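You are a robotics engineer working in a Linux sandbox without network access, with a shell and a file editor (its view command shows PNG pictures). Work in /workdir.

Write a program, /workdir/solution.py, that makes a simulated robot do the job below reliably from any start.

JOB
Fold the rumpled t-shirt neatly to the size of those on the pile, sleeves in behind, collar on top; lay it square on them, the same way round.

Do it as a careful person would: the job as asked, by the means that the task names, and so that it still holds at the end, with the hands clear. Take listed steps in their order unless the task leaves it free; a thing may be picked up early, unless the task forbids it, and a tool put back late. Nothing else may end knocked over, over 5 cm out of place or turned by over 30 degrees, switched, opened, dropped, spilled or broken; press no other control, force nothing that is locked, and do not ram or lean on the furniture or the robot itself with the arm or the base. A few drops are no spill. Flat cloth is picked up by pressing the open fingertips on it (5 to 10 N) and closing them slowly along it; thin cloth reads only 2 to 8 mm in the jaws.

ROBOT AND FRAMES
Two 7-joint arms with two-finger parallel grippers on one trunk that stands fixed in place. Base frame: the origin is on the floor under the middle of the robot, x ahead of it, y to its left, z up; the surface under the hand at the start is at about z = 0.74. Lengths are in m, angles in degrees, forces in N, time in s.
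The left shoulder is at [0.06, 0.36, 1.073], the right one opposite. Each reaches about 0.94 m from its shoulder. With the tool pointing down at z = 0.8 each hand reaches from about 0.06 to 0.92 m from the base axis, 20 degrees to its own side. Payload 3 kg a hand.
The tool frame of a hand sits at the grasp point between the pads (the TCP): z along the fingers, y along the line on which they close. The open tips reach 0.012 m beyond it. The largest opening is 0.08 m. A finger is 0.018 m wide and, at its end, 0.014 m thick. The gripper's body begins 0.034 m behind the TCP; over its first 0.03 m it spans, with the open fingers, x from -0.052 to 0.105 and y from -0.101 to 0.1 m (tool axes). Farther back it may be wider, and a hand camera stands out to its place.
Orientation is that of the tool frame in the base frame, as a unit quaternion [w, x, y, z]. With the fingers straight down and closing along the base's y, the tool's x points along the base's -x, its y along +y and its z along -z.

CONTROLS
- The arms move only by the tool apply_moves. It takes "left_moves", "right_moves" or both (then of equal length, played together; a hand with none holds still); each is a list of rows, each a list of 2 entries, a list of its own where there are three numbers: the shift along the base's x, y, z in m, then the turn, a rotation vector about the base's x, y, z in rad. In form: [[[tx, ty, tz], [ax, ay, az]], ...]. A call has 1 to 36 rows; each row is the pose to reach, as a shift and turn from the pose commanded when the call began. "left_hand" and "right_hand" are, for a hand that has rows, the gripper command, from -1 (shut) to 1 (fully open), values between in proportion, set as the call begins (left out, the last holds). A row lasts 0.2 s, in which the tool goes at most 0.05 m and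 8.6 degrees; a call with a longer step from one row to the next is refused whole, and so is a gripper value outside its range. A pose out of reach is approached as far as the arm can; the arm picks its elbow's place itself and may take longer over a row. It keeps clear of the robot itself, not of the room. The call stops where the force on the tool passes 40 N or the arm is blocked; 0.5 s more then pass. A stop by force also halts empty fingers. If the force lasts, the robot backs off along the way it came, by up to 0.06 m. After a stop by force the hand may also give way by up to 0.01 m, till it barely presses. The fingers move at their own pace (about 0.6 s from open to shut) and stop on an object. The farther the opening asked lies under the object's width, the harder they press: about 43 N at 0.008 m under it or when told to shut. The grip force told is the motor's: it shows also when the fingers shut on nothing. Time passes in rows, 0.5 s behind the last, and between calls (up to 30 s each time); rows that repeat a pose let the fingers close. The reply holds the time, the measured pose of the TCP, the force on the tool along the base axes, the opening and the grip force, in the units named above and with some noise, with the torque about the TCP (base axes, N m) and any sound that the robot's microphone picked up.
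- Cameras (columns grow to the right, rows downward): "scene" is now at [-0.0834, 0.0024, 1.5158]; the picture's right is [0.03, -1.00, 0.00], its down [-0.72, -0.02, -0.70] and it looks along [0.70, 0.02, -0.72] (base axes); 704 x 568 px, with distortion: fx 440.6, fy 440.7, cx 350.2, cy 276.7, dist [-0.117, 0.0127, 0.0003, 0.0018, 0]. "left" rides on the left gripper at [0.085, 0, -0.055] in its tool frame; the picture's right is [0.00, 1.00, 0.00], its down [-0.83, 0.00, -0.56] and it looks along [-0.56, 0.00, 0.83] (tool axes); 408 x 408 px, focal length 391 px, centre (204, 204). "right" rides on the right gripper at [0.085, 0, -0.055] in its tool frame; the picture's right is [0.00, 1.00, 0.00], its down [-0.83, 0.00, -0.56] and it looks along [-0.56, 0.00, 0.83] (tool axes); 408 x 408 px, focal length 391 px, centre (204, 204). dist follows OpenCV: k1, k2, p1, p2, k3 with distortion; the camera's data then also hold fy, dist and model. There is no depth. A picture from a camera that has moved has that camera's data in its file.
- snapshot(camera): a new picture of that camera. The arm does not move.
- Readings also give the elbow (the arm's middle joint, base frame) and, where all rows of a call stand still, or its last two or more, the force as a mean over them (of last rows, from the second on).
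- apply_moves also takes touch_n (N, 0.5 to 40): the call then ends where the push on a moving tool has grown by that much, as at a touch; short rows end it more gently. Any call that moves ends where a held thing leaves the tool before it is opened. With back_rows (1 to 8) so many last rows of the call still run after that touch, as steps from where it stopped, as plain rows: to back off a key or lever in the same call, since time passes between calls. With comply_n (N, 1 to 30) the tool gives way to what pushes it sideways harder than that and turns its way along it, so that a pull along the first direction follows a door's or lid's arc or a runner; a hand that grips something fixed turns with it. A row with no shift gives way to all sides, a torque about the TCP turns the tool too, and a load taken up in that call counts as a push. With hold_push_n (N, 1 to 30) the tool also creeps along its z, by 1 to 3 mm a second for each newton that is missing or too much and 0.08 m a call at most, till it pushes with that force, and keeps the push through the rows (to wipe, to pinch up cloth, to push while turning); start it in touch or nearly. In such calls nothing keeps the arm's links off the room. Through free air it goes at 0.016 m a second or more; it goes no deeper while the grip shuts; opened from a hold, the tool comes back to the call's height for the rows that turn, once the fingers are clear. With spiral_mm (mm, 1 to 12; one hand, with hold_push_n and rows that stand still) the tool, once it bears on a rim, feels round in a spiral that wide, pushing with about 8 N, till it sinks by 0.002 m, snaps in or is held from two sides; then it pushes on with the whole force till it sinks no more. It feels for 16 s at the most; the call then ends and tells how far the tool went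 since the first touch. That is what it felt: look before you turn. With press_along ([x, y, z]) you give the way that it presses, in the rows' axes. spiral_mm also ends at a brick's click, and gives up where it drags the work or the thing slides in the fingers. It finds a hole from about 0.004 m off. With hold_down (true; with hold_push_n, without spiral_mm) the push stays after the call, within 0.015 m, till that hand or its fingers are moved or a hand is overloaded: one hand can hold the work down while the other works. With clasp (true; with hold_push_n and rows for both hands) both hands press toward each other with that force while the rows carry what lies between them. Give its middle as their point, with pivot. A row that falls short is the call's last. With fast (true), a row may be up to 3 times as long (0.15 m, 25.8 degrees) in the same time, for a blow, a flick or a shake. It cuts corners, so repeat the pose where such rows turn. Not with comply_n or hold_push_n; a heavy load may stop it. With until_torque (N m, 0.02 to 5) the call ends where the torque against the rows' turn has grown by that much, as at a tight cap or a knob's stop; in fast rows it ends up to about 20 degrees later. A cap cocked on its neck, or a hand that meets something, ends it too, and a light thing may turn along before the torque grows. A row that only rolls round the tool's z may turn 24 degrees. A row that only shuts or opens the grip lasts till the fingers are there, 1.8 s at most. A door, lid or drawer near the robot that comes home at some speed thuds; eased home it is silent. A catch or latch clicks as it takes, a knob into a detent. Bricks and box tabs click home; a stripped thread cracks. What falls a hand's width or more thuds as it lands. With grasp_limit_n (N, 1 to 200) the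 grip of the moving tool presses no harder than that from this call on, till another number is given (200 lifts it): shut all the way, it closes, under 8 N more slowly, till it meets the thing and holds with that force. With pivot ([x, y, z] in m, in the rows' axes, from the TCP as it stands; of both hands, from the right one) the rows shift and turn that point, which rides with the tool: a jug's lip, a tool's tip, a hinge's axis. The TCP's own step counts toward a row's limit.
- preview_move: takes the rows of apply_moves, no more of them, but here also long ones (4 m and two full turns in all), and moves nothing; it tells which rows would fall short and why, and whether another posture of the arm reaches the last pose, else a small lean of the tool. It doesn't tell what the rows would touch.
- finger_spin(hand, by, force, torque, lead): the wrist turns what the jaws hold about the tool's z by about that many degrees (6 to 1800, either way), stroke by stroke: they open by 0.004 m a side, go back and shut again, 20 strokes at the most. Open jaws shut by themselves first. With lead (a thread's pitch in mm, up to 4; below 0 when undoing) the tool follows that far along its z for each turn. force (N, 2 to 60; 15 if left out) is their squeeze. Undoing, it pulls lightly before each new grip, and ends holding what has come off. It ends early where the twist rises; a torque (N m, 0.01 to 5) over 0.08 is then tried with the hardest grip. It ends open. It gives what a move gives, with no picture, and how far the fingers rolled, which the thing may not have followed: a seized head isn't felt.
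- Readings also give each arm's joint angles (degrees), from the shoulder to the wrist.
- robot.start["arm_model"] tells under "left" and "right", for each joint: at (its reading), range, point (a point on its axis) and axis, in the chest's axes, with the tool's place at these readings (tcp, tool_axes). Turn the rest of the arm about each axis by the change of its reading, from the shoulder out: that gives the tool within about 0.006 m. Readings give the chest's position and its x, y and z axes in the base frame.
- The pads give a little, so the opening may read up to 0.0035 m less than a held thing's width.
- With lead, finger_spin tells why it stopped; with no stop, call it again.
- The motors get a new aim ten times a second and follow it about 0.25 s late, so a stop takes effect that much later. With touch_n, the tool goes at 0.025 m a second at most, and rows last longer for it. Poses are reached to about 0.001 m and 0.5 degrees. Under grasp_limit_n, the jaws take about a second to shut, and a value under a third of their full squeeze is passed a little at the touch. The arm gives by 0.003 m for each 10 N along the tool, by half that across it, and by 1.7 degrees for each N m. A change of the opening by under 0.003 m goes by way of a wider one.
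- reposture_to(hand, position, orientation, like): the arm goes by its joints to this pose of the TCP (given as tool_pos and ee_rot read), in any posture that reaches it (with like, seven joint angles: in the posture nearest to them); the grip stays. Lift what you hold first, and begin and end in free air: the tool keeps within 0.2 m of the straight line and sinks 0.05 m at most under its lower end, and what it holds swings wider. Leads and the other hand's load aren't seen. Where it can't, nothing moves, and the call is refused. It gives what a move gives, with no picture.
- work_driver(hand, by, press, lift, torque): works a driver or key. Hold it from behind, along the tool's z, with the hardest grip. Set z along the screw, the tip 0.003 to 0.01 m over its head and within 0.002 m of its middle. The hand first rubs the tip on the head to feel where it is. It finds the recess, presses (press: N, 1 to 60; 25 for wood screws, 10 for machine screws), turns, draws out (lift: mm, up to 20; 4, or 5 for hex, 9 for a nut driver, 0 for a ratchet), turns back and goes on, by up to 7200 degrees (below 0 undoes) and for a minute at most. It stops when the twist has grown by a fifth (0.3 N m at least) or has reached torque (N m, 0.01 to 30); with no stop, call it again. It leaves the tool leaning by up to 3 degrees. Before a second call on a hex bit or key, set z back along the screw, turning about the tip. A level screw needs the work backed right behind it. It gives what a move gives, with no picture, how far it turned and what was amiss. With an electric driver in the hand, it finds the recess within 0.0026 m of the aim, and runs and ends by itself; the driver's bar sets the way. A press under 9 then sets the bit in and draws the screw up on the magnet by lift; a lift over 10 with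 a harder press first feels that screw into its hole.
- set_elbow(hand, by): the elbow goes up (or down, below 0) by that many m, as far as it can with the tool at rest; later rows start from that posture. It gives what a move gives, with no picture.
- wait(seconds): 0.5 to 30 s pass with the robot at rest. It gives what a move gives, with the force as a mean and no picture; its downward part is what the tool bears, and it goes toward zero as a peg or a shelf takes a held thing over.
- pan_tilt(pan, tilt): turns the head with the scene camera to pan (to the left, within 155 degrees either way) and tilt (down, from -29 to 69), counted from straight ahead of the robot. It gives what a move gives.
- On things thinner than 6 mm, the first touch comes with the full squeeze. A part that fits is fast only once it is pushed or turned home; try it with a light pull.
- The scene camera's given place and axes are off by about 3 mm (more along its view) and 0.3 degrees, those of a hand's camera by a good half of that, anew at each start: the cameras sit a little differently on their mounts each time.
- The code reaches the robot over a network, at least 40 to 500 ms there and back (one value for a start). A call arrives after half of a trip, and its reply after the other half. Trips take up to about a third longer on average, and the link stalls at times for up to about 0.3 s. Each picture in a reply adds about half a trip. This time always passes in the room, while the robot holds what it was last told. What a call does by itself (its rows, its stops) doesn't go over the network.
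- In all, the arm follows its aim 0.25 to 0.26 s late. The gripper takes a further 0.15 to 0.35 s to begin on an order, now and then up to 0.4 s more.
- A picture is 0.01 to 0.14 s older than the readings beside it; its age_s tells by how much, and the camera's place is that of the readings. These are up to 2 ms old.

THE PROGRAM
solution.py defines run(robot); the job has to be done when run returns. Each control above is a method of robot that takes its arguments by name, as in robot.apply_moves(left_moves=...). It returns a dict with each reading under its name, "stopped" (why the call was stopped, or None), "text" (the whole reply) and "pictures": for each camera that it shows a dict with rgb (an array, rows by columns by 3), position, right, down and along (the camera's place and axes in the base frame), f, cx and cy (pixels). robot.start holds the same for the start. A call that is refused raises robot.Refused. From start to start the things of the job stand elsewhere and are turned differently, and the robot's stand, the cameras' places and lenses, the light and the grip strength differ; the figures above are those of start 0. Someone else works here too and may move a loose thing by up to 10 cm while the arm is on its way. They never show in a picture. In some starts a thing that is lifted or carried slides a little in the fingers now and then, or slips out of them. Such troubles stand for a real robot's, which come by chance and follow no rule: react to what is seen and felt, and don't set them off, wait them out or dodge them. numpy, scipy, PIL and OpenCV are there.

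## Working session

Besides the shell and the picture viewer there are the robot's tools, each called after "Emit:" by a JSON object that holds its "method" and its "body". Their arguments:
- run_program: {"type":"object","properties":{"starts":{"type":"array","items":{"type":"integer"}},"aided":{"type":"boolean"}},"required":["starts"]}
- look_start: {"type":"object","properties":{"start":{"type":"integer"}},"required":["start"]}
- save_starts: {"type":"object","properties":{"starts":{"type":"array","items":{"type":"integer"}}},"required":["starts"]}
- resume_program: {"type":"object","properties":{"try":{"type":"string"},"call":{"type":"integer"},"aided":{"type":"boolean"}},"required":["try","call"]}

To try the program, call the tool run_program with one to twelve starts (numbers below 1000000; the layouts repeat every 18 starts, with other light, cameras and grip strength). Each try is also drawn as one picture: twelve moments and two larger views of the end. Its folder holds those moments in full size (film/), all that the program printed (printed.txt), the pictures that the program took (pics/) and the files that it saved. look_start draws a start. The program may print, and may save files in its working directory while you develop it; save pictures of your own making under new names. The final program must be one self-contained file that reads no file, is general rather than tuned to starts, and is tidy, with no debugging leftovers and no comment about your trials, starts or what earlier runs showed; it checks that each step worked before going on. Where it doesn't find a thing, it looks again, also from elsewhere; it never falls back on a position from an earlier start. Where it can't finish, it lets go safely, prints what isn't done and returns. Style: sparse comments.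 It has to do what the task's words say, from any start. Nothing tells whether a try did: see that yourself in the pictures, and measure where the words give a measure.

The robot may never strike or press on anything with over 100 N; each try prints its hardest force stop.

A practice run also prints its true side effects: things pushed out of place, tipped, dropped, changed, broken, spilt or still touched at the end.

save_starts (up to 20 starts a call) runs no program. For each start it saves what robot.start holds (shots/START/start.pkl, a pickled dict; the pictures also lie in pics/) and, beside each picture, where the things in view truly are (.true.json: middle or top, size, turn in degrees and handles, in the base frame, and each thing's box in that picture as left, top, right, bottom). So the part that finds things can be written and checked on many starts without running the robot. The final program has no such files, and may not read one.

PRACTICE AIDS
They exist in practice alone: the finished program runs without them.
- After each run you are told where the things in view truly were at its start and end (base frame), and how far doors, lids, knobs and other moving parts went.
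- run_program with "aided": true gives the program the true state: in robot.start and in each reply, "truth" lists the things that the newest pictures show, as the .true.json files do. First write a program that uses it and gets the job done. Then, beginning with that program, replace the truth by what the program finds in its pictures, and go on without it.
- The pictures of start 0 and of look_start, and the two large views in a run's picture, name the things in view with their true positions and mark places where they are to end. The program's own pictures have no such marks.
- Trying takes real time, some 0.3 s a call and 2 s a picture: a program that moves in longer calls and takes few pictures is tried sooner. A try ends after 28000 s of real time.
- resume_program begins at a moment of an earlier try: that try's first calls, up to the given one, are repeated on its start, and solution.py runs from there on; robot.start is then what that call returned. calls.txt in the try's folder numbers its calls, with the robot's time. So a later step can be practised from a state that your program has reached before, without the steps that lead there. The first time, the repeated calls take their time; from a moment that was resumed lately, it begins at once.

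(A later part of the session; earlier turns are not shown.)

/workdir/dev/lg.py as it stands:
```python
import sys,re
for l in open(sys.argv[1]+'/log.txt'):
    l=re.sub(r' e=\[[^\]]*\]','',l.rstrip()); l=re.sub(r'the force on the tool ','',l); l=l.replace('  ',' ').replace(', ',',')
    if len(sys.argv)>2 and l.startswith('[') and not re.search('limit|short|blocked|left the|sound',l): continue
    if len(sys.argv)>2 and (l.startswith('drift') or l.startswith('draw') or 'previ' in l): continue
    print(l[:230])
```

```bash
cd /workdir; ls; ls dev; wc -l dev/p*.py solution.py
```

```text
__pycache__
dev
pics
runs
shots
solution.py
start0
base.py
build.sh
e1.py
e2.py
e3.py
e4.py
e5.py
e6.py
lg.py
mock.py
mont.py
offline.py
old_p3_job.py
p1_core.py
p2_arms.py
p3_job.py
p9_debug.py
show.sh
sum.sh
util.py
x1.py
x2.py
   359 dev/p1_core.py
   206 dev/p2_arms.py
   553 dev/p3_job.py
    80 dev/p9_debug.py
  1198 solution.py
  2396 total
```

```bash
cd /workdir; cat dev/p1_core.py
```

```text
"""Spread a rumpled t-shirt, fold it to the size of the pile and lay it on the pile.

Points and directions on the table are complex numbers x + iy in the base frame.
"""
import contextlib
import functools
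import itertools

import cv2
import numpy as np
from scipy import ndimage
from scipy.spatial import cKDTree
from scipy.spatial.transform import Rotation

HANDS = ("left", "right")
SIDE = {"left": 1, "right": -1}
OTHER = {"left": "right", "right": "left"}
SHOULDER = {h: np.array([0.06, 0.36 * SIDE[h], 1.073]) for h in HANDS}
TABLE_Z = 0.742
TIP = 0.012
ARM_SPAN = 0.705

CELL = 0.002
ORIGIN = 0.15 - 0.85j
GRID = ORIGIN + CELL * (np.arange(500)[:, None] + 1j * np.arange(950))


class Trouble(Exception):
    """A step did not work; the job goes on from a fresh look."""


class Unseen(Trouble):
    """A thing was not found in the pictures."""


def unit(z):
    return z / (np.abs(z) + 1e-12)


def dot(a, b):
    return (a * np.conj(b)).real


def xyz(p, z):
    return np.array([p.real, p.imag, z])


def flat(p):
    return complex(p[0], p[1])


def pairs(z):
    return np.stack([np.real(z), np.imag(z)], -1)


def heading(z):
    return float(np.degrees(np.angle(z)))


def toward(degrees):
    return np.exp(1j * np.radians(degrees))


# ---------------------------------------------------------------- pictures

def project(cam, points):
    """Pixel columns and rows of base-frame points, and their depth."""
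    p = points - cam["position"]
    depth = p @ cam["along"]
    x, y = (p @ cam[axis] / np.maximum(depth, 1e-3) for axis in ("right", "down"))
    k1, k2, p1, p2, k3 = cam.get("dist", np.zeros(5))
    r = np.minimum(x * x + y * y, 2.0)
    s = 1 + k1 * r + k2 * r ** 2 + k3 * r ** 3
    u = cam["f"] * (x * s + 2 * p1 * x * y + p2 * (r + 2 * x * x)) + cam["cx"]
    v = cam.get("fy", cam["f"]) * (y * s + p1 * (r + 2 * y * y) + 2 * p2 * x * y) + cam["cy"]
    return u, v, depth


def grey_balance(rgb):
    """Channel gains that make the room's grey surfaces neutral."""
    p = rgb.reshape(-1, 3)[::7].astype(np.float32)
    top = p.max(1)
    p = p[(top > 60) & (top < 245) & (top - p.min(1) < 0.25 * top)]
    return 1 / np.median(p / p.mean(1, keepdims=True), 0) if len(p) > 500 else np.ones(3)


def colours(rgb):
    """Where the shirts' teal and their print's yellow show."""
    r, g, b = np.moveaxis(rgb + 2, -1, 0)
    teal = (g - r > 0.15 * (g + r)) & (np.abs(g - b) < 0.1 * (g + b)) & (g - r > 8)
    yellow = (g - b > 0.15 * (g + b)) & (r > 0.6 * g) & (g > 0.65 * r) & (g > 45)
    return teal, yellow


def sample(cam, points):
    """The picture's colours at a grid of points, and which of them it shows."""
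    u, v, _ = project(cam, points)
    u, v = u.astype(np.float32), v.astype(np.float32)
    return cv2.remap(cam["rgb"], u, v, cv2.INTER_LINEAR), cv2.remap(cam["usable"], u, v, cv2.INTER_NEAREST) > 0


class View:
    """A picture laid on the level plane at height z, as maps over GRID."""

    def __init__(self, cam, z=TABLE_Z + 0.004):
        self.cam = cam
        self.rgb, self.seen = sample(cam, np.dstack([GRID.real, GRID.imag, np.full(GRID.shape, z)]))
        teal, yellow = colours(self.rgb)
        self.teal = teal & self.seen
        self.print = set_in(yellow & self.seen, self.teal)
        self.cloth = solid(self.teal | self.print)

    def suns(self):
        """(middle, area) of each print that shows whole or nearly."""
        parts = [b & self.print for b in blobs(grow(self.print, 0.006), 0.005)]
        return [(GRID[part].mean(), area(part)) for part in parts]


def set_in(spots, ground):
    """Those spots whose rim lies largely on the ground."""
    count, labels = cv2.connectedComponents(spots.astype(np.uint8))
    rim = cv2.dilate(labels.astype(np.float32), np.ones((5, 5))).astype(int) * ~spots
    share = np.bincount(rim[ground], minlength=count) / np.maximum(np.bincount(rim.ravel(), minlength=count), 1)
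    return spots & (share > 0.35)[labels]


def disc(radius):
    n = 2 * int(round(radius / CELL)) + 1
    return cv2.getStructuringElement(cv2.MORPH_ELLIPSE, (n, n))


def grow(mask, by):
    op = cv2.dilate if by > 0 else cv2.erode
    return op(mask.astype(np.uint8), disc(abs(by))) > 0


def solid(mask):
    """The mask without specks, cracks and holes."""
    mask = cv2.morphologyEx(mask.astype(np.uint8), cv2.MORPH_CLOSE, disc(0.002))
    rims, _ = cv2.findContours(mask, cv2.RETR_EXTERNAL, cv2.CHAIN_APPROX_SIMPLE)
    cv2.drawContours(mask, rims, -1, 1, -1)
    return cv2.morphologyEx(mask, cv2.MORPH_OPEN, disc(0.002)) > 0


def blobs(mask, least):
    """Connected parts of at least that area, the largest first."""
    _, labels, stats, _ = cv2.connectedComponentsWithStats(mask.astype(np.uint8))
    sizes = stats[1:, cv2.CC_STAT_AREA] * CELL ** 2
    return [labels == i + 1 for i in np.argsort(-sizes) if sizes[i] >= least]


def area(mask):
    return np.count_nonzero(mask) * CELL ** 2


def cells(points):
    c = (np.asarray(points) - ORIGIN) / CELL
    return (np.clip(np.round(c.real).astype(int), 0, GRID.shape[0] - 1),
            np.clip(np.round(c.imag).astype(int), 0, GRID.shape[1] - 1))


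def paint(polygon):
    mask = np.zeros(GRID.shape, np.uint8)
    corners = np.round(pairs((polygon - ORIGIN) / CELL)[:, ::-1] * 8).astype(np.int32)
    return cv2.fillPoly(mask, [corners], 1, shift=3) > 0


def overlap(a, b):
    return np.count_nonzero(a & b) / max(np.count_nonzero(a | b), 1)


class Outline:
    """A closed line, evenly sampled anticlockwise, with outward normals."""
    STEP = 0.004

    def __init__(self, polygon):
        if np.sum((np.conj(polygon) * np.roll(polygon, -1)).imag) < 0:
            polygon = polygon[::-1]
        ring = np.append(polygon, polygon[0])
        s = np.append(0, np.cumsum(np.abs(np.diff(ring))))
        self.points = np.interp(np.arange(0, s[-1], self.STEP), s, ring)
        self.normals = -1j * unit(np.roll(self.points, -2) - np.roll(self.points, 2))

    @classmethod
    def of(cls, mask):
        rims, _ = cv2.findContours(mask.astype(np.uint8), cv2.RETR_EXTERNAL, cv2.CHAIN_APPROX_NONE)
        rim = max(rims, key=len)[:, 0].astype(float)
        rim = ndimage.gaussian_filter1d(rim, 1.0, axis=0, mode="wrap")
        return cls(ORIGIN + CELL * (rim[:, 1] + 1j * rim[:, 0]))

    def corners(self, least=40):
        """(point, inward direction, degrees that the line turns) for each convex corner."""
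        back = unit(np.roll(self.points, 7) - self.points)
        ahead = unit(np.roll(self.points, -7) - self.points)
        turn = np.degrees(np.angle(ahead / -back))
        peaks = (turn >= least) & (turn == ndimage.maximum_filter1d(turn, 11, mode="wrap"))
        return [(self.points[i], unit(back[i] + ahead[i]), turn[i]) for i in np.flatnonzero(peaks)]


# ---------------------------------------------------------------- the shirt's cut

# From the middle of the hem: real part toward the collar, imaginary part to one side.
CUT = {"hem": 0.157j, "armpit": 0.25 + 0.157j, "cuff": 0.237 + 0.19j, "sleeve": 0.31 + 0.241j,
       "shoulder": 0.385 + 0.14j, "yoke": 0.417 + 0.07j, "neck": 0.435 + 0.053j}
NAPE = 0.423
LENGTH = CUT["neck"].real
CHEST = 0.29


def mirrored(z, side):
    return z if side > 0 else np.conj(z)


class Shape:
    """The shirt's outline in its own axes, lying flat or with parts folded in."""

    def __init__(self, points):
        self.points, self.line = points, Outline(points)
        self.centre = self.line.points.mean()
        self.tree = cKDTree(np.hstack([pairs(self.line.points), 0.03 * pairs(self.line.normals)]))

    def folded(self, outward, at):
        kept = []
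        for a, b in zip(self.points, np.roll(self.points, -1)):
            da, db = dot(a, outward) - at, dot(b, outward) - at
            if da <= 0:
                kept.append(a)
            if da * db < 0:
                kept.append(a + (b - a) * da / (da - db))
        return Shape(np.array(kept))

    def sides_in(self, half_width, sides=(1, -1)):
        return functools.reduce(lambda shape, side: shape.folded(1j * side, half_width), sides, self)


FLAT = Shape(np.array([*CUT.values(), NAPE, *np.conj(list(CUT.values()))[::-1]]))
BODY_PANEL = FLAT.sides_in(CUT["hem"].imag)
SLEEVES = {side: FLAT.folded(-1j * side, -CUT["hem"].imag - 0.001) for side in (1, -1)}
FOLDED = FLAT.sides_in(0.09).folded(-1, -LENGTH / 2)


class Layout:
    """A shape set on the table so that it explains as much as it can of an outline."""

    def __init__(self, mask, shape=FLAT, roughly=None):
        self.mask, self.shape, self.line = mask, shape, Outline.of(mask)
        fits = [self.refine(*guess) for guess in self.guesses(roughly)]
        self.score, self.origin, self.axis = max(fits, key=lambda f: f[0])
        self.match = overlap(mask, paint(self.place(shape.points)))
        self.corners = self.line.corners()

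    def place(self, z):
        return self.origin + self.axis * z

    def local(self, z):
        return (z - self.origin) / self.axis

    def guesses(self, roughly):
        p, n = self.line.points[::2], self.line.normals[::2]
        q, m = self.shape.line.points[::2] - self.shape.centre, self.shape.line.normals[::2]
        centre, found = p.mean(), []
        for axis in toward(np.arange(0, 360, 6)):
            if roughly is None or dot(axis, roughly) > 0.75:
                i, j = np.nonzero(dot(n[:, None], m * axis) > 0.98)
                votes = (p[i] - q[j] * axis - centre) / 0.01
                hist = np.histogram2d(votes.real, votes.imag, 61, [[-30.5, 30.5]] * 2)[0]
                hist = ndimage.gaussian_filter(hist, 0.9)
                a, b = np.unravel_index(hist.argmax(), hist.shape)
                found.append((hist.max(), centre + 0.01 * complex(a - 30, b - 30) - self.shape.centre * axis, axis))
        return [f[1:] for f in sorted(found, key=lambda f: -f[0])[:24]]

    def matches(self, origin, axis):
        z = (self.line.points[::2] - origin) / axis
        gap, j = self.shape.tree.query(np.hstack([pairs(z), 0.03 * pairs(self.line.normals[::2] / axis)]))
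        return z, self.shape.line.points[j], self.shape.line.normals[j], gap

    def refine(self, origin, axis):
        centre = self.shape.centre
        for width in (0.025, 0.02, 0.015, 0.012, 0.01, 0.01):
            z, q, m, gap = self.matches(origin, axis)
            w = np.exp(-0.5 * (gap / width) ** 2)
            rows = np.stack([m.real, m.imag, dot(1j * (q - centre), m)], 1)
            step = np.linalg.solve(rows.T @ (rows * w[:, None]) + np.diag([0.5, 0.5, 0.02]), rows.T @ (w * dot(z - q, m)))
            origin += axis * (complex(step[0], step[1]) - 1j * centre * step[2])
            axis *= np.exp(1j * step[2])
        ring = pairs(self.shape.points).astype(np.float32)
        beyond = np.array([cv2.pointPolygonTest(ring, (c.real, c.imag), True) for c in z]) < -0.02
        return 2 * Outline.STEP * (w.sum() - 0.5 * beyond.sum()), origin, axis

    def corner(self, name, side, within=0.03):
        """The outline's corner at that point of the pattern, if it shows."""
        z, points = mirrored(CUT[name], side), FLAT.points
        i = int(np.argmin(np.abs(points - z)))
        inward = self.axis * unit(unit(points[i - 1] - z) + unit(points[(i + 1) % len(points)] - z))
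        near = [c[0] for c in self.corners if abs(c[0] - self.place(z)) < within and dot(c[1], inward) > 0.75]
        return min(near, key=lambda c: abs(c - self.place(z)), default=None)

    def nearest(self, z):
        return self.line.points[np.argmin(np.abs(self.line.points - self.place(z)))]

    def shows(self, a, b):
        """The share of a line in the shirt's axes along which the cloth ends."""
        return np.mean([abs(self.nearest(z) - self.place(z)) < 0.02 for z in np.linspace(a, b, 20)])

    def misfit(self):
        """How far the outline and the shape's lie apart, but for their worst twentieth."""
        gaps = np.abs(self.line.points[:, None] - self.place(self.shape.line.points))
        return max(np.percentile(gaps.min(axis), 95) for axis in (0, 1))

    def rim(self, z, outward):
        """Where the cloth ends, going from a point in a direction, both in the shirt's axes."""
        ray = self.place(z + outward * np.arange(0, 0.5, 0.001))
        return ray[max(np.argmin(self.mask[cells(ray)]) - 1, 0)]

    def covers(self, shape):
        region = paint(self.place(shape.points))
        return area(region & grow(self.mask, 0.006)) / area(region)

    def excess(self, by=0.012):
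        return area(self.mask & ~grow(paint(self.place(self.shape.points)), by))


class Box:
    """The rectangle round a folded shirt; its axis points from the fold to the collar."""

    def __init__(self, layout):
        own = layout.matches(layout.origin, layout.axis)[3] < 0.025
        points, normals = layout.line.points[::2][own], layout.line.normals[::2][own]
        self.axis = layout.axis
        for least in (0.6, 0.8):
            turn = (normals / self.axis) ** 4
            self.axis *= np.exp(0.25j * np.angle(turn[turn.real > least].sum()))
        z, n = points / self.axis, normals / self.axis
        edges = z.imag[n.imag < -0.9], z.imag[n.imag > 0.9], z.real[n.real < -0.9]
        if min(map(len, edges)) < 3:
            raise Trouble("an edge of the folded shirt does not show")
        right, left, fold = map(np.median, edges)
        self.fold = self.axis * complex(fold, (left + right) / 2)
        self.width, self.length = left - right, z.real.max() - fold

    @property
    def centre(self):
        return self.fold + self.axis * self.length / 2

    def corners(self, margin):
        a, b = self.length / 2 + margin, self.width / 2 + margin
        return self.centre + self.axis * np.array([a + 1j * b, -a + 1j * b, -a - 1j * b, a - 1j * b])


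def folded_shirt(view):
    """The layout and the print's middle of the neatest folded shirt that lies print up."""
    fits = []
    for (sun, _), blob in itertools.product(view.suns(), blobs(view.cloth, 0.02)):
        if blob[cells(sun)]:
            layouts = [Layout(blob & (np.abs(GRID - sun) < 0.22), FOLDED, 1j ** k) for k in range(4)]
            fits += [(f, sun) for f in layouts if f.score > 0.25 and abs(f.place(CHEST) - sun) < 0.04]
    if not fits:
        raise Unseen("the pile was not found")
    return max(fits, key=lambda f: f[0].score - 5 * abs(f[0].place(CHEST) - f[1]))
```

```bash
cd /workdir; cat dev/p2_arms.py; cat dev/p9_debug.py; cat dev/build.sh; cat dev/sum.sh
```

```text
# ---------------------------------------------------------------- arms

DOWN = Rotation.from_quat([0, 1, 0, 0])
BODY = np.array([[x, y, z] for x in np.linspace(-0.052, 0.105, 9) for y in np.linspace(-0.101, 0.101, 11)
                 for z in (-0.034, -0.064, -0.1)])
CAMERA = np.array([0.085, 0, -0.055])
SIGHT = np.array([-0.454, 0, 0.891])


class Pose:
    """A hand's place, the heading that its camera faces, and the fingers' lean from straight down (degrees)."""

    def __init__(self, p, z, yaw, lean=0j):
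        self.p, self.z, self.yaw, self.lean = complex(p), float(z), float(yaw), complex(lean)

    def but(self, **changes):
        return Pose(**{**vars(self), **changes})

    def blend(self, other, s):
        return Pose(**{k: v + s * (getattr(other, k) - v) for k, v in vars(self).items()})

    @property
    def position(self):
        return xyz(self.p, self.z)

    @property
    def rotation(self):
        return tilt(self.lean) * Rotation.from_euler("z", self.yaw, degrees=True) * DOWN

    def body(self):
        return self.position + self.rotation.apply(BODY)

    def wrist(self):
        return self.position + self.rotation.apply([0, 0, -0.2])

    def clears_table(self):
        return self.body()[:, 2].min() > TABLE_Z + 0.012


def tilt(lean):
    return Rotation.from_rotvec(xyz(-1j * lean, 0), degrees=True)


def wrist_yaw(hand, yaw):
    """The same heading, counted within the turn that this wrist can make."""
    middle = -70 * SIDE[hand]
    return (yaw - middle + 180) % 360 - 180 + middle


def span(hand, pose):
    """How far the wrist has to be from the shoulder."""
    fingers = tilt(pose.lean).apply([0, 0, -1])
    v = pose.position - 0.207 * fingers - SHOULDER[hand]
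    along = v @ fingers
    return float(np.hypot(along, np.linalg.norm(v - along * fingers) - 0.088))


def leaning(hand, pose, margin=0.015):
    """The pose with as much more lean away from the shoulder as the reach asks and the table allows."""
    away, best = unit(pose.p - flat(SHOULDER[hand])), pose
    for more in range(3, 66, 3):
        trial = pose.but(lean=pose.lean + more * away)
        if span(hand, best) <= ARM_SPAN - margin or not trial.clears_table():
            break
        best = trial
    return best


def feasible(stop):
    """Whether the hands reach these poses and leave each other room."""
    if any(span(hand, pose) > ARM_SPAN for hand, pose in stop.items()):
        return False
    if len(stop) == 1:
        return True
    a, b = stop.values()
    return np.linalg.norm(a.wrist() - b.wrist()) > 0.22 and cKDTree(a.body()).query(b.body())[0].min() > 0.025


def spaced(stop):
    """The stop with one wrist leaned away from the other as far as they need."""
    if len(stop) == 2:
        for more, (hand, pose) in itertools.product(range(0, 36, 4), stop.items()):
            trial = {**stop, hand: pose.but(lean=pose.lean + more * unit(flat(stop[OTHER[hand]].wrist() - pose.wrist())))}
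            if trial[hand].clears_table() and feasible(trial):
                return trial
    return stop


class Arms:
    def __init__(self, robot):
        self.robot, self.now = robot, robot.start
        self.gains = {name: grey_balance(cam["rgb"]) for name, cam in robot.start["pictures"].items()}
        self.shut, self.postures = set(), {}

    def call(self, name, **args):
        try:
            reply = getattr(self.robot, name)(**args)
        except self.robot.Refused as why:
            raise Trouble(f"{name} was refused: {why}")
        if "left_tool_pos" in reply:
            self.now = reply
        return reply

    def position(self, hand):
        return np.array(self.now[hand + "_tool_pos"], float)

    def rotation(self, hand):
        return Rotation.from_quat(np.roll(self.now[hand + "_ee_rot"], -1))

    def pose(self, hand):
        rotation, position = self.rotation(hand), self.position(hand)
        fingers = rotation.apply([0, 0, 1])
        lean = unit(flat(fingers)) * np.degrees(np.arccos(np.clip(-fingers[2], -1, 1)))
        yaw = heading(flat((tilt(lean).inv() * rotation).apply([-1, 0, 0])))
        return Pose(flat(position), position[2], wrist_yaw(hand, yaw), lean)

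    def holds(self, hand):
        return hand in self.shut and self.now[hand + "_grip_width"] > 0.0005

    def push(self, hand):
        return self.now[hand + "_wrist_force"][2]

    def picture(self, name):
        cam = dict(self.call("snapshot", camera=name)["pictures"][name])
        gain = self.gains.setdefault(name, grey_balance(cam["rgb"]))
        cam["rgb"] = cv2.GaussianBlur((cam["rgb"] * gain).astype(np.float32), (0, 0), 0.6)
        usable = np.ones(cam["rgb"].shape[:2], np.uint8)
        if name in HANDS:
            usable[int(0.72 * len(usable)):] = 0
        for hand in HANDS:
            if hand != name:
                self.blot_out(hand, cam, usable)
        cam["usable"] = usable
        return cam

    def blot_out(self, hand, cam, usable):
        """Mark where this arm may hide the table in a picture."""
        tcp, rotation = self.position(hand), self.rotation(hand)
        joints = [SHOULDER[hand] - [0, 0, 0.3], SHOULDER[hand], np.array(self.now[hand + "_elbow"]),
                  tcp + rotation.apply([0, 0, -0.21]), tcp + rotation.apply([0, 0, -0.13])]
        balls = [(a + s * (b - a), 0.085) for a, b in zip(joints, joints[1:]) for s in np.linspace(0, 1, 10)]
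        balls += [(tcp + rotation.apply([0, y, -0.065]), 0.04) for y in np.linspace(-0.08, 0.08, 5)]
        balls += [(tcp + rotation.apply(CAMERA), 0.025), (tcp + rotation.apply([0, 0, -0.015]), 0.022)]
        for centre, radius in balls:
            u, v, depth = project(cam, centre)
            if depth > 0.15 and depth > 0.6 * np.linalg.norm(centre - cam["position"]):
                cv2.circle(usable, (int(u), int(v)), int(cam["f"] * radius / depth), 0, -1)

    def rows(self, route, step):
        """Short steps through a list of stops, each a pose for every hand that moves."""
        here, rows = {h: self.pose(h) for h in route[0]}, []
        for stop in route:
            count = max(max(np.linalg.norm(stop[h].position - here[h].position) / step,
                            np.hypot(stop[h].yaw - here[h].yaw, abs(stop[h].lean - here[h].lean)) / 7.8) for h in here)
            count = max(1, int(np.ceil(count)))
            rows += [{h: here[h].blend(stop[h], (k + 1) / count) for h in here} for k in range(count)]
            here = stop
        return rows

    def shifts(self, rows):
        return {h + "_moves": [[(row[h].position - self.position(h)).tolist(),
                                (row[h].rotation * self.rotation(h).inv()).as_rotvec().tolist()] for row in rows]
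                for h in rows[0]}

    def grips(self, opening):
        for hand, width in opening.items():
            (self.shut.add if width == 0 else self.shut.discard)(hand)
        return {h + "_hand": width / 0.04 - 1 for h, width in opening.items()}

    def move(self, *route, step=0.045, opening=None, slack=0.015, **options):
        """Go through the stops; raise Trouble on a lost hold, a blow or a pose not reached."""
        rows = self.rows(route, step)
        grips = self.grips(opening or {})
        held = [h for h in HANDS if self.holds(h)]
        for i in range(0, len(rows), 33):
            part = rows[i:i + 33]
            reply = self.call("apply_moves", **self.shifts(part), **grips, **options)
            if not all(self.holds(h) for h in held):
                raise Trouble("the cloth slipped out of a hand")
            if reply["stopped"] and "touch_n" in options:
                return False
            short = max(np.linalg.norm(pose.position - self.position(h)) for h, pose in part[-1].items())
            if short > slack:
                raise Trouble(f"a move ended {short:.3f} m short ({reply['stopped'] or 'out of reach'})")
        return True

    def can(self, *route):
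        rows = self.rows(route, 0.1)
        rows = rows[::-1][::len(rows) // 36 + 1][::-1]
        return "fall short" not in self.call("preview_move", **self.shifts(rows))["text"]

    def unwind(self, hand):
        """Return to the arm's first resting posture if it has wandered off."""
        angles = np.array(self.now[hand + "_joint angles"], float)
        first = self.postures.setdefault(hand, angles)
        note("posture", hand, np.round(angles - first).tolist())
        if np.abs(angles - first).max() > 35:
            with contextlib.suppress(Trouble):
                self.call("reposture_to", hand=hand, position=self.position(hand).tolist(),
                          orientation=list(self.now[hand + "_ee_rot"]), like=first.tolist())

    def stand(self, hands, rows, opening=None, **options):
        still = {h + "_moves": [[[0, 0, 0], [0, 0, 0]]] * rows for h in hands}
        self.call("apply_moves", **still, **self.grips(opening or {}), **options)


# ---- development only
import time as _time
_count = [0, 0]


def _short(x):
    if isinstance(x, (list, tuple)):
        return "[" + ",".join(str(_short(y)) for y in x) + "]"
    return np.round(x, 3) if isinstance(x, (complex, float)) else x


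def note(*a):
    with open("log.txt", "a") as f:
        print(*[_short(x) for x in a], file=f)


import os as _os, random as _random
_rng = _random.Random(_os.urandom(8))
_picks = {}
_defaults = {'cinset': (0.008, 0.02)}


def pick(name, *values):
    if name not in _picks:
        _picks[name] = _rng.choice(values or _defaults[name])
        note("pick", name, _picks[name])
    return _picks[name]


def peek(job, tag, *cameras):
    for name in cameras or ("scene",):
        cam = job.arms.call("snapshot", camera=name)["pictures"][name]
        _count[1] += 1
        im = cam["rgb"][:, :, ::-1]
        if name == "scene":
            u, v, _ = project(cam, np.array([job.edge + 0.2, job.middle - 0.08, 0.85]))
            u, v = int(np.clip(u, 170, 704 - 170)), int(np.clip(v, 135, 568 - 135))
            im = im[v - 135:v + 135, u - 170:u + 170]
        cv2.imwrite(f"d{_count[1]:02d}_{tag}_{name}.png", (255 * (im / 255) ** 0.7).astype(np.uint8))


def draw(job, tag, points=(), layout=None, lines=()):
    _count[1] += 1
    rgb = job.views[0].rgb.copy()
    for v in job.views[1:]:
        if area(v.seen & job.shirt) > 0.93 * area(job.shirt):
            rgb[v.seen] = v.rgb[v.seen]
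    im = (255 * (rgb[:, :, ::-1].clip(0, 255) / 255) ** 0.75).astype(np.uint8).copy()
    im[cells(Outline.of(job.shirt).points[::2])] = (0, 0, 255)
    if layout is not None:
        im[cells(layout.place(layout.shape.line.points))] = (255, 255, 255)
    for l in lines:
        im[cells(Outline(np.array(l)).points)] = (255, 0, 0)
    for p in points:
        i, j = cells(p)
        cv2.circle(im, (int(j), int(i)), 3, (255, 0, 255), 1)
    i, j = cells(complex(job.edge, job.middle))
    im = im[max(i - 30, 0):i + 290, max(j - 225, 0):j + 175][::-1, ::-1]
    cv2.imwrite(f"d{_count[1]:02d}_{tag}.png", im)
    np.savez_compressed(f"d{_count[1]:02d}_{tag}.npz", shirt=job.shirt, print=job.print, edge=job.edge, middle=job.middle)
    note("draw", _count[1], tag, "after call", _count[0])


_plain = Arms.call


def _logged(self, name, **args):
    t = _time.time()
    r = _plain(self, name, **args)
    _count[0] += 1
    if name != "snapshot":
        extra = [l[:200] for l in r["text"].splitlines() if "short" in l or "sound" in l]
        note(f"[{_count[0]}] {name[:5]} t={r.get('clock')} real={_time.time() - t:.0f} {(r.get('stopped') or '')[:70]} {extra or ''}",
             *[f"{h[0]}:{np.round(self.position(h), 3).tolist()} w={self.now[h + '_grip_width'] * 1000:.1f} F={self.now[h + '_wrist_force']} e={np.round(self.now[h + '_elbow'], 2).tolist()}" for h in HANDS])
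    return r


Arms.call = _logged
#!/bin/bash
cd /workdir; cat dev/p1_core.py dev/p2_arms.py dev/p3_job.py dev/p9_debug.py "$@" > solution.py; python3 -m py_compile solution.py
#!/bin/bash
# sum.sh RUN [pattern]
for d in $(ls -d /workdir/runs/$1_start* | sort -V); do echo "== ${d##*/}"; python3 /workdir/dev/lg.py $d 1 | grep -Ev "${2:-^room|^lay |^layout|^pick|^hang}" | sed -E 's/ real=[0-9]+//; s/ F=\[[^]]*\]//g' | cut -c1-170; done
```

```bash
cd /workdir; sed -n 1,290p dev/p3_job.py
```

```text
# ---------------------------------------------------------------- the work place

JAWS = 0.042
HANG_Z = TABLE_Z + 0.53
NEAREST_X = 0.36


class Bench:
    """What the cameras tell of the table, and the hands' basic moves on it."""

    def __init__(self, robot):
        self.arms = Arms(robot)
        self.pile, self.middle, self.searches = None, 0.0, 0

    def look_elsewhere(self):
        self.searches += 1
        for hand in HANDS:
            self.stand_aside(hand)
        self.arms.call("pan_tilt", pan=(0, -25, 25)[self.searches % 3], tilt=46)

    def find_room(self):
        """Find the pile, the table's front edge and the free strip beside the pile."""
        cam = self.arms.picture("scene")
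        layout, _ = folded_shirt(View(cam, TABLE_Z + 0.03))
        centre = layout.place(FOLDED.centre)
        view = View(cam)
        r, g, b = np.moveaxis(view.rgb + 2, -1, 0)
        wood = view.seen & (r - b > 0.1 * (r + b)) & (r > g) & ~grow(view.cloth, 0.01) & (GRID.real < centre.real)
        share = wood[:, np.abs(GRID[0].imag - centre.imag - 0.3) < 0.2].mean(1)
        if share.max() < 0.3:
            raise Unseen("the table's edge was not found")
        self.edge = GRID[np.flatnonzero(share > 0.5 * share.max())[-1], 0].real
        self.middle = centre.imag + 0.38
        self.park()
        self.measure_pile(centre)

    def look_down(self, hand, point, z, slant):
        """A close picture from the hand's camera, from straight above or at a slant."""
        yaw = -90 * SIDE[hand]
        pose = Pose(0, 0, yaw, (slant - 27) * toward(yaw))
        tcp = xyz(point, z) - pose.rotation.apply(CAMERA + 0.42 * SIGHT)
        self.arms.move({hand: leaning(hand, pose.but(p=flat(tcp), z=tcp[2]))}, slack=0.08)
        return self.arms.picture(hand)

    def top_view(self, point):
        """A view from above on the level of the print near this point, and that level."""
        hand = min(HANDS, key=lambda h: abs(point - flat(SHOULDER[h])))
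        z, suns, slopes = TABLE_Z + 0.04, [], []
        for slant in (27, 0):
            cam = self.look_down(hand, point, z, slant)
            near = [sun for sun, _ in View(cam, z).suns() if abs(sun - point) < 0.16]
            if not near:
                raise Unseen("no print shows on the pile")
            suns.append(min(near, key=lambda sun: abs(sun - point)))
            slopes.append((flat(cam["position"]) - suns[-1]) / (cam["position"][2] - z))
        peek(self, "top", hand)
        z += dot(suns[0] - suns[1], slopes[1] - slopes[0]) / abs(slopes[1] - slopes[0]) ** 2
        if not TABLE_Z < z < TABLE_Z + 0.15:
            raise Trouble("the two views of the pile do not agree")
        return View(cam, z), z

    def measure_pile(self, point):
        view, self.pile_z = self.top_view(point)
        layout, self.sun = folded_shirt(view)
        self.pile, self.sun_area = Box(layout), area(view.print & layout.mask)
        self.middle = self.pile.corners(0).imag.max() + 0.29
        self.park()
        self.scene_error = 0j
        self.scene_error = self.pile_shift(self.arms.picture("scene")) or 0j
        note("pile", self.pile_z, self.pile.centre, heading(self.pile.axis), self.pile.width, self.pile.length, self.sun, self.sun_area, self.scene_error, self.edge, self.middle)

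    @property
    def near_line(self):
        """Where a shirt drawn toward the robot may end so that its far side stays in reach; None if nowhere."""
        farthest = SHOULDER["left"][0] + np.sqrt(max(0.8 ** 2 - (abs(self.middle) + 0.17) ** 2, 0)) - 0.35
        x = min(max(self.edge + 0.035, NEAREST_X + 0.05), farthest)
        return x if x > max(self.edge, NEAREST_X + 0.03) else None

    def pile_shift(self, cam):
        """How far the scene camera sees the pile's print from where it was measured; None if it is hidden."""
        view = View({**cam, "usable": np.ones_like(cam["usable"])}, self.pile_z)
        shifts = [sun - self.sun - self.scene_error for sun, size in view.suns() if size > 0.7 * self.sun_area]
        return min((shift for shift in shifts if abs(shift) < 0.125), key=abs, default=None)

    def pile_mask(self, cam):
        """Where the pile stands or hides the table from this camera."""
        corners, eye = self.pile.corners(0.012), flat(cam["position"])
        shadow = eye + (corners - eye) * (cam["position"][2] - TABLE_Z) / (cam["position"][2] - self.pile_z)
        hull = cv2.convexHull(pairs(np.append(corners, shadow)).astype(np.float32))[:, 0]
        return paint(hull[:, 0] + 1j * hull[:, 1])

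    def parked(self, hand):
        return leaning(hand, Pose(complex(self.edge + 0.24, self.middle + 0.26 * SIDE[hand]), 1.14, -90 * SIDE[hand]))

    def park(self, hands=HANDS):
        arms = self.arms
        raised = spaced({h: leaning(h, arms.pose(h).but(z=max(arms.pose(h).z, TABLE_Z + 0.15))) for h in hands})
        arms.move(raised, {h: self.parked(h) for h in hands}, opening=dict.fromkeys(hands, JAWS), slack=0.05)
        for hand in hands:
            arms.unwind(hand)

    def stand_aside(self, hand):
        y = max(self.middle + 0.42, 0.5) if hand == "left" else min(self.middle - 0.45, -0.56)
        self.arms.move({hand: Pose(complex(0.48, y), 1.14, -90 * SIDE[hand])}, opening={hand: JAWS}, slack=0.05)

    def survey(self, cameras=("scene", *HANDS)):
        """The shirt's footprint: what no camera shows as bare table."""
        views = [View(self.arms.picture(name)) for name in cameras]
        cloth = np.any([v.cloth for v in views], 0)
        for name, v in zip(cameras, views):
            cloth &= ~v.seen | grow(v.cloth, 0.006 if name == "scene" else 0.002)
        self.views, self.cloth = views, cloth
        beside = (GRID.real > self.edge - 0.04) & (np.abs(GRID.imag - self.middle) < 0.48) & ~self.pile_mask(views[0].cam)
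        parts = blobs(grow(grow(cloth & beside, -0.004), 0.004), 0.015)
        if not parts:
            raise Unseen("the shirt was not found")
        self.shirt = cloth & beside & grow(parts[0], 0.006)
        self.print = max((v.print & self.shirt for v in views), key=area)
        return self.shirt

    def clears_pile(self, pose):
        body = np.vstack([pose.body(), pose.position + pose.rotation.apply([[0, y, TIP] for y in (-0.04, 0, 0.04)])])
        z = (body[:, 0] + 1j * body[:, 1] - self.pile.centre) / self.pile.axis
        over = (np.abs(z.real) < self.pile.length / 2 + 0.015) & (np.abs(z.imag) < self.pile.width / 2 + 0.015)
        return not np.any(over & (body[:, 2] < self.pile_z + 0.001))

    def pinch_poses(self, hand, point, closing, play):
        """(cost, pose) for the ways in which this hand can set both fingertips round a point."""
        found = []
        for off, flip, lean in itertools.product(np.arange(-play, play + 1, 15), (0, 180), (0, 7, 14, -10, -20, -30)):
            yaw = wrist_yaw(hand, heading(closing) + 90 + off + flip)
            pose = Pose(point, TABLE_Z + TIP, yaw, lean * toward(yaw))
            twist = abs(yaw - heading(point - flat(SHOULDER[hand])) + 45 * SIDE[hand])
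            if twist < 150 and span(hand, pose.but(z=pose.z + 0.03)) < ARM_SPAN and self.clears_pile(pose):
                found.append((abs(off) / 20 + abs(lean) / 30 + max(0, twist - 60) / 90, pose))
        return sorted(found, key=lambda f: f[0])[:24]

    def pinch_plans(self, spots, play=30, cost=0.0, **facts):
        """Ways to pinch {hand: (point, closing direction)}, each with its cost and poses."""
        if min(point.real for point, _ in spots.values()) < max(self.edge + 0.01, NEAREST_X - 0.03):
            return []
        choices = itertools.product(*[self.pinch_poses(hand, *spot, play) for hand, spot in spots.items()])
        return [dict(facts, cost=cost + sum(f[0] for f in choice), poses=dict(zip(spots, [f[1] for f in choice])))
                for choice in choices]

    def pair_plans(self, a, b, closing=None, play=30, cost=0.0, **facts):
        """Ways to pinch two points, one with each hand; by default the jaws close across the line between them."""
        closing = closing or 1j * (a - b)
        return [plan for left, right in ((a, b), (b, a)) if unit(left - right).imag > -0.35
                for plan in self.pinch_plans({"left": (left, closing), "right": (right, closing)}, play,
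                                             cost + 1 - unit(left - right).imag, **facts)]

    def best_plan(self, plans, then=lambda poses: []):
        """The cheapest plan that the arms can follow, with the stops that come after the pinch."""
        routes = ((plan, [plan["poses"], *then(plan["poses"])]) for plan in sorted(plans, key=lambda plan: plan["cost"])
                  if feasible(plan["poses"]))
        for plan, route in itertools.islice((r for r in routes if all(map(feasible, r[1]))), 10):
            if self.arms.can(self.above(plan["poses"], 0.11), *route):
                return plan
            note("preview refused", [(h, p.p, p.yaw, p.lean) for h, p in plan["poses"].items()])
        return None

    @staticmethod
    def above(poses, height):
        return spaced({h: leaning(h, p.but(z=p.z - TIP + height), 0) for h, p in poses.items()})

    def drift(self, hand, point):
        """How far the cloth round a point lies from where the survey had it."""
        view = View(self.arms.picture(hand))
        window = view.seen & (np.abs(GRID - point) < 0.06) & ~self.pile_mask(view.cam)
        rows, cols = np.nonzero(window)
        if area(window) < 0.002:
            return 0j
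        misses = {complex(a, b): np.mean(view.cloth[window] != self.cloth[np.clip(rows - a, 0, len(GRID) - 1), cols - b])
                  for a in range(-10, 11) for b in range(-10, 11)}
        best = min(misses, key=lambda s: misses[s] + 0.0004 * abs(s) ** 2)
        note("drift", hand, best * CELL, round(misses[best], 3), round(misses[0j], 3))
        if misses[best] > 0.2:
            raise Trouble("the cloth is not where it was seen")
        return best * CELL

    def pinch(self, poses):
        arms = self.arms
        if len(poses) == 1 and not arms.shut:
            self.stand_aside(OTHER[next(iter(poses))])
        arms.move(self.above(poses, 0.2), self.above(poses, 0.11), opening=dict.fromkeys(poses, JAWS), slack=0.03)
        poses = {h: p.but(p=p.p + self.drift(h, p.p)) for h, p in poses.items()}
        arms.move(*[{h: p.but(z=p.z + gap) for h, p in poses.items()} for gap in (0.04, 0.013)], step=0.035)
        self.press_and_shut(poses)

    def press_and_shut(self, hands):
        arms = self.arms
        for _ in range(3):
            arms.stand(hands, 6, hold_push_n=6)
            if all(arms.push(h) > 2.5 for h in hands):
                break
        arms.stand(hands, 5, dict.fromkeys(hands, 0), hold_push_n=6)
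        if not all(arms.holds(h) for h in hands):
            raise Trouble("the fingers shut on nothing")

    def let_go(self, hands, sweep=0j):
        """Open, brush the held edge down in the direction of sweep, and rise."""
        arms = self.arms
        arms.stand(hands, 2, dict.fromkeys(hands, JAWS))
        swept = spaced({h: leaning(h, arms.pose(h).but(p=arms.pose(h).p + sweep), 0) for h in hands})
        arms.move(swept, self.above(swept, 0.08), step=0.02, slack=0.05)


# ---------------------------------------------------------------- spreading

class Spreader(Bench):
    """Hangs the shirt from ever better points until it lies flat, print up."""

    def trail(self, hand):
        """Hang the shirt from one hand and trail it out across the free strip."""
        side, x = SIDE[hand], self.edge + 0.16
        first, last = (max(self.middle, 0) + y for y in (-0.26, 0.26)) if side > 0 else (self.middle + 0.2, self.middle - 0.22)
        start, yaw = self.arms.pose(hand), -90 * side
        route = [start.but(z=max(start.z, TABLE_Z + 0.2)), Pose(complex(x, first), HANG_Z + 0.05, yaw),
                 Pose(complex(x, first + 0.04 * side), HANG_Z - 0.08, yaw), Pose(complex(x, last), TABLE_Z + 0.12, yaw)]
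        self.arms.move(*[{hand: leaning(hand, p)} for p in route], slack=0.06)

    def take_corner(self):
        centre, plans = GRID[self.shirt].mean(), []
        for (point, inward, turn), hand in itertools.product(Outline.of(self.shirt).corners(25), HANDS):
            cost = 3.3 * ((hand == "right") - min(turn, 90) / 45 - abs(point - centre) / 0.05)
            plans += self.pinch_plans({hand: (point + 0.02 * inward, inward)}, 75, cost)
        plan = self.best_plan(plans)
        if not plan:
            raise Trouble("no corner of the shirt is in reach")
        self.pinch(plan["poses"])
        return next(iter(plan["poses"]))

    def take_tip(self, hand):
        """Pinch the end of the shirt that trails farthest from the other hand."""
        self.arms.move({hand: self.parked(hand)}, slack=0.05)
        held, plans = self.arms.pose(OTHER[hand]).p, []
        for point, inward, turn in Outline.of(self.survey(("scene", hand))).corners(35):
            if abs(point - held) > 0.27:
                cost = -100 * abs(point - held) - 0.05 * min(turn, 90)
                plans += self.pinch_plans({hand: (point + 0.018 * inward, 1j * (held - point))}, 75, cost)
        plan = self.best_plan(plans)
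        if not plan:
            raise Trouble("the trailing tip is out of reach")
        draw(self, "tip", [plan["poses"][hand].p])
        self.pinch(plan["poses"])

    @staticmethod
    def level(centre, z, width, lean=8, across=1j):
        """Both hands abreast, their cameras outward."""
        return {h: leaning(h, Pose(centre + SIDE[h] * across * width / 2, z, heading(across) - 90 - 90 * SIDE[h],
                                   -lean * SIDE[h] * across)) for h in HANDS}

    def hang(self, taut, top):
        """Lift what both hands hold and pull it taut; gives how far they are apart."""
        arms = self.arms
        now = {h: arms.pose(h) for h in HANDS}
        between = now["left"].p - now["right"].p
        centre, width, across = now["right"].p + between / 2, abs(between) - 0.015, unit(between)
        spot, low = complex(max(self.edge + 0.08, NEAREST_X + 0.05), self.middle), TABLE_Z + 0.14
        route = [{h: leaning(h, p.but(p=p.p - 0.007 * SIDE[h] * across, z=low)) for h, p in now.items()}]
        route += [self.level(centre + s * (spot - centre), low + s * (top - low), width, across=across * (1j / across) ** s)
                  for s in (0.33, 0.67, 1)]
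        arms.move(*route, slack=0.04)
        reached = arms.move(self.level(spot, top, taut), step=0.008, touch_n=2.0, slack=0.05)
        peek(self, "hang")
        note("hang", taut, abs(arms.pose("left").p - arms.pose("right").p), reached)
        return abs(arms.pose("left").p - arms.pose("right").p) - (0 if reached else 0.006)

    def hanging(self):
        """How far the shirt hangs down from the hands, and whether its print faces the robot."""
        x, y, top = (self.arms.position("left") + self.arms.position("right")) / 2
        ys, zs = np.meshgrid(y + np.arange(-0.2, 0.2, CELL), np.arange(top, TABLE_Z, -CELL))
        rgb, seen = sample(self.arms.picture("scene"), np.dstack([np.full_like(ys, x), ys, zs]))
        teal, yellow = colours(rgb)
        parts = blobs(solid(teal & seen), 0.01)
        if not parts:
            return LENGTH, True
        shown = set_in(yellow, teal) & (np.abs(ys - y) < 0.16) & (top - zs < 0.36)
        note("hanging", CELL * np.flatnonzero(parts[0].any(1))[-1], area(shown))
        return CELL * np.flatnonzero(parts[0].any(1))[-1], area(shown) > 0.001

    def lay_away(self, width, depth, sweep=0.035):
        """Draw the hanging shirt out away from the robot; the side that faced the robot ends up on top."""
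        near, far = (complex(x, self.middle) for x in (NEAREST_X, depth + max(NEAREST_X + 0.04, self.edge + 0.02)))
        while far.real > near.real + 0.25 and not feasible(self.level(far + 0.03, TABLE_Z + 0.03, width, 0)):
            far -= 0.01
        touch = TABLE_Z + max(depth + 0.01 - np.clip(self.edge - NEAREST_X, 0, 0.05), 0.2)
```

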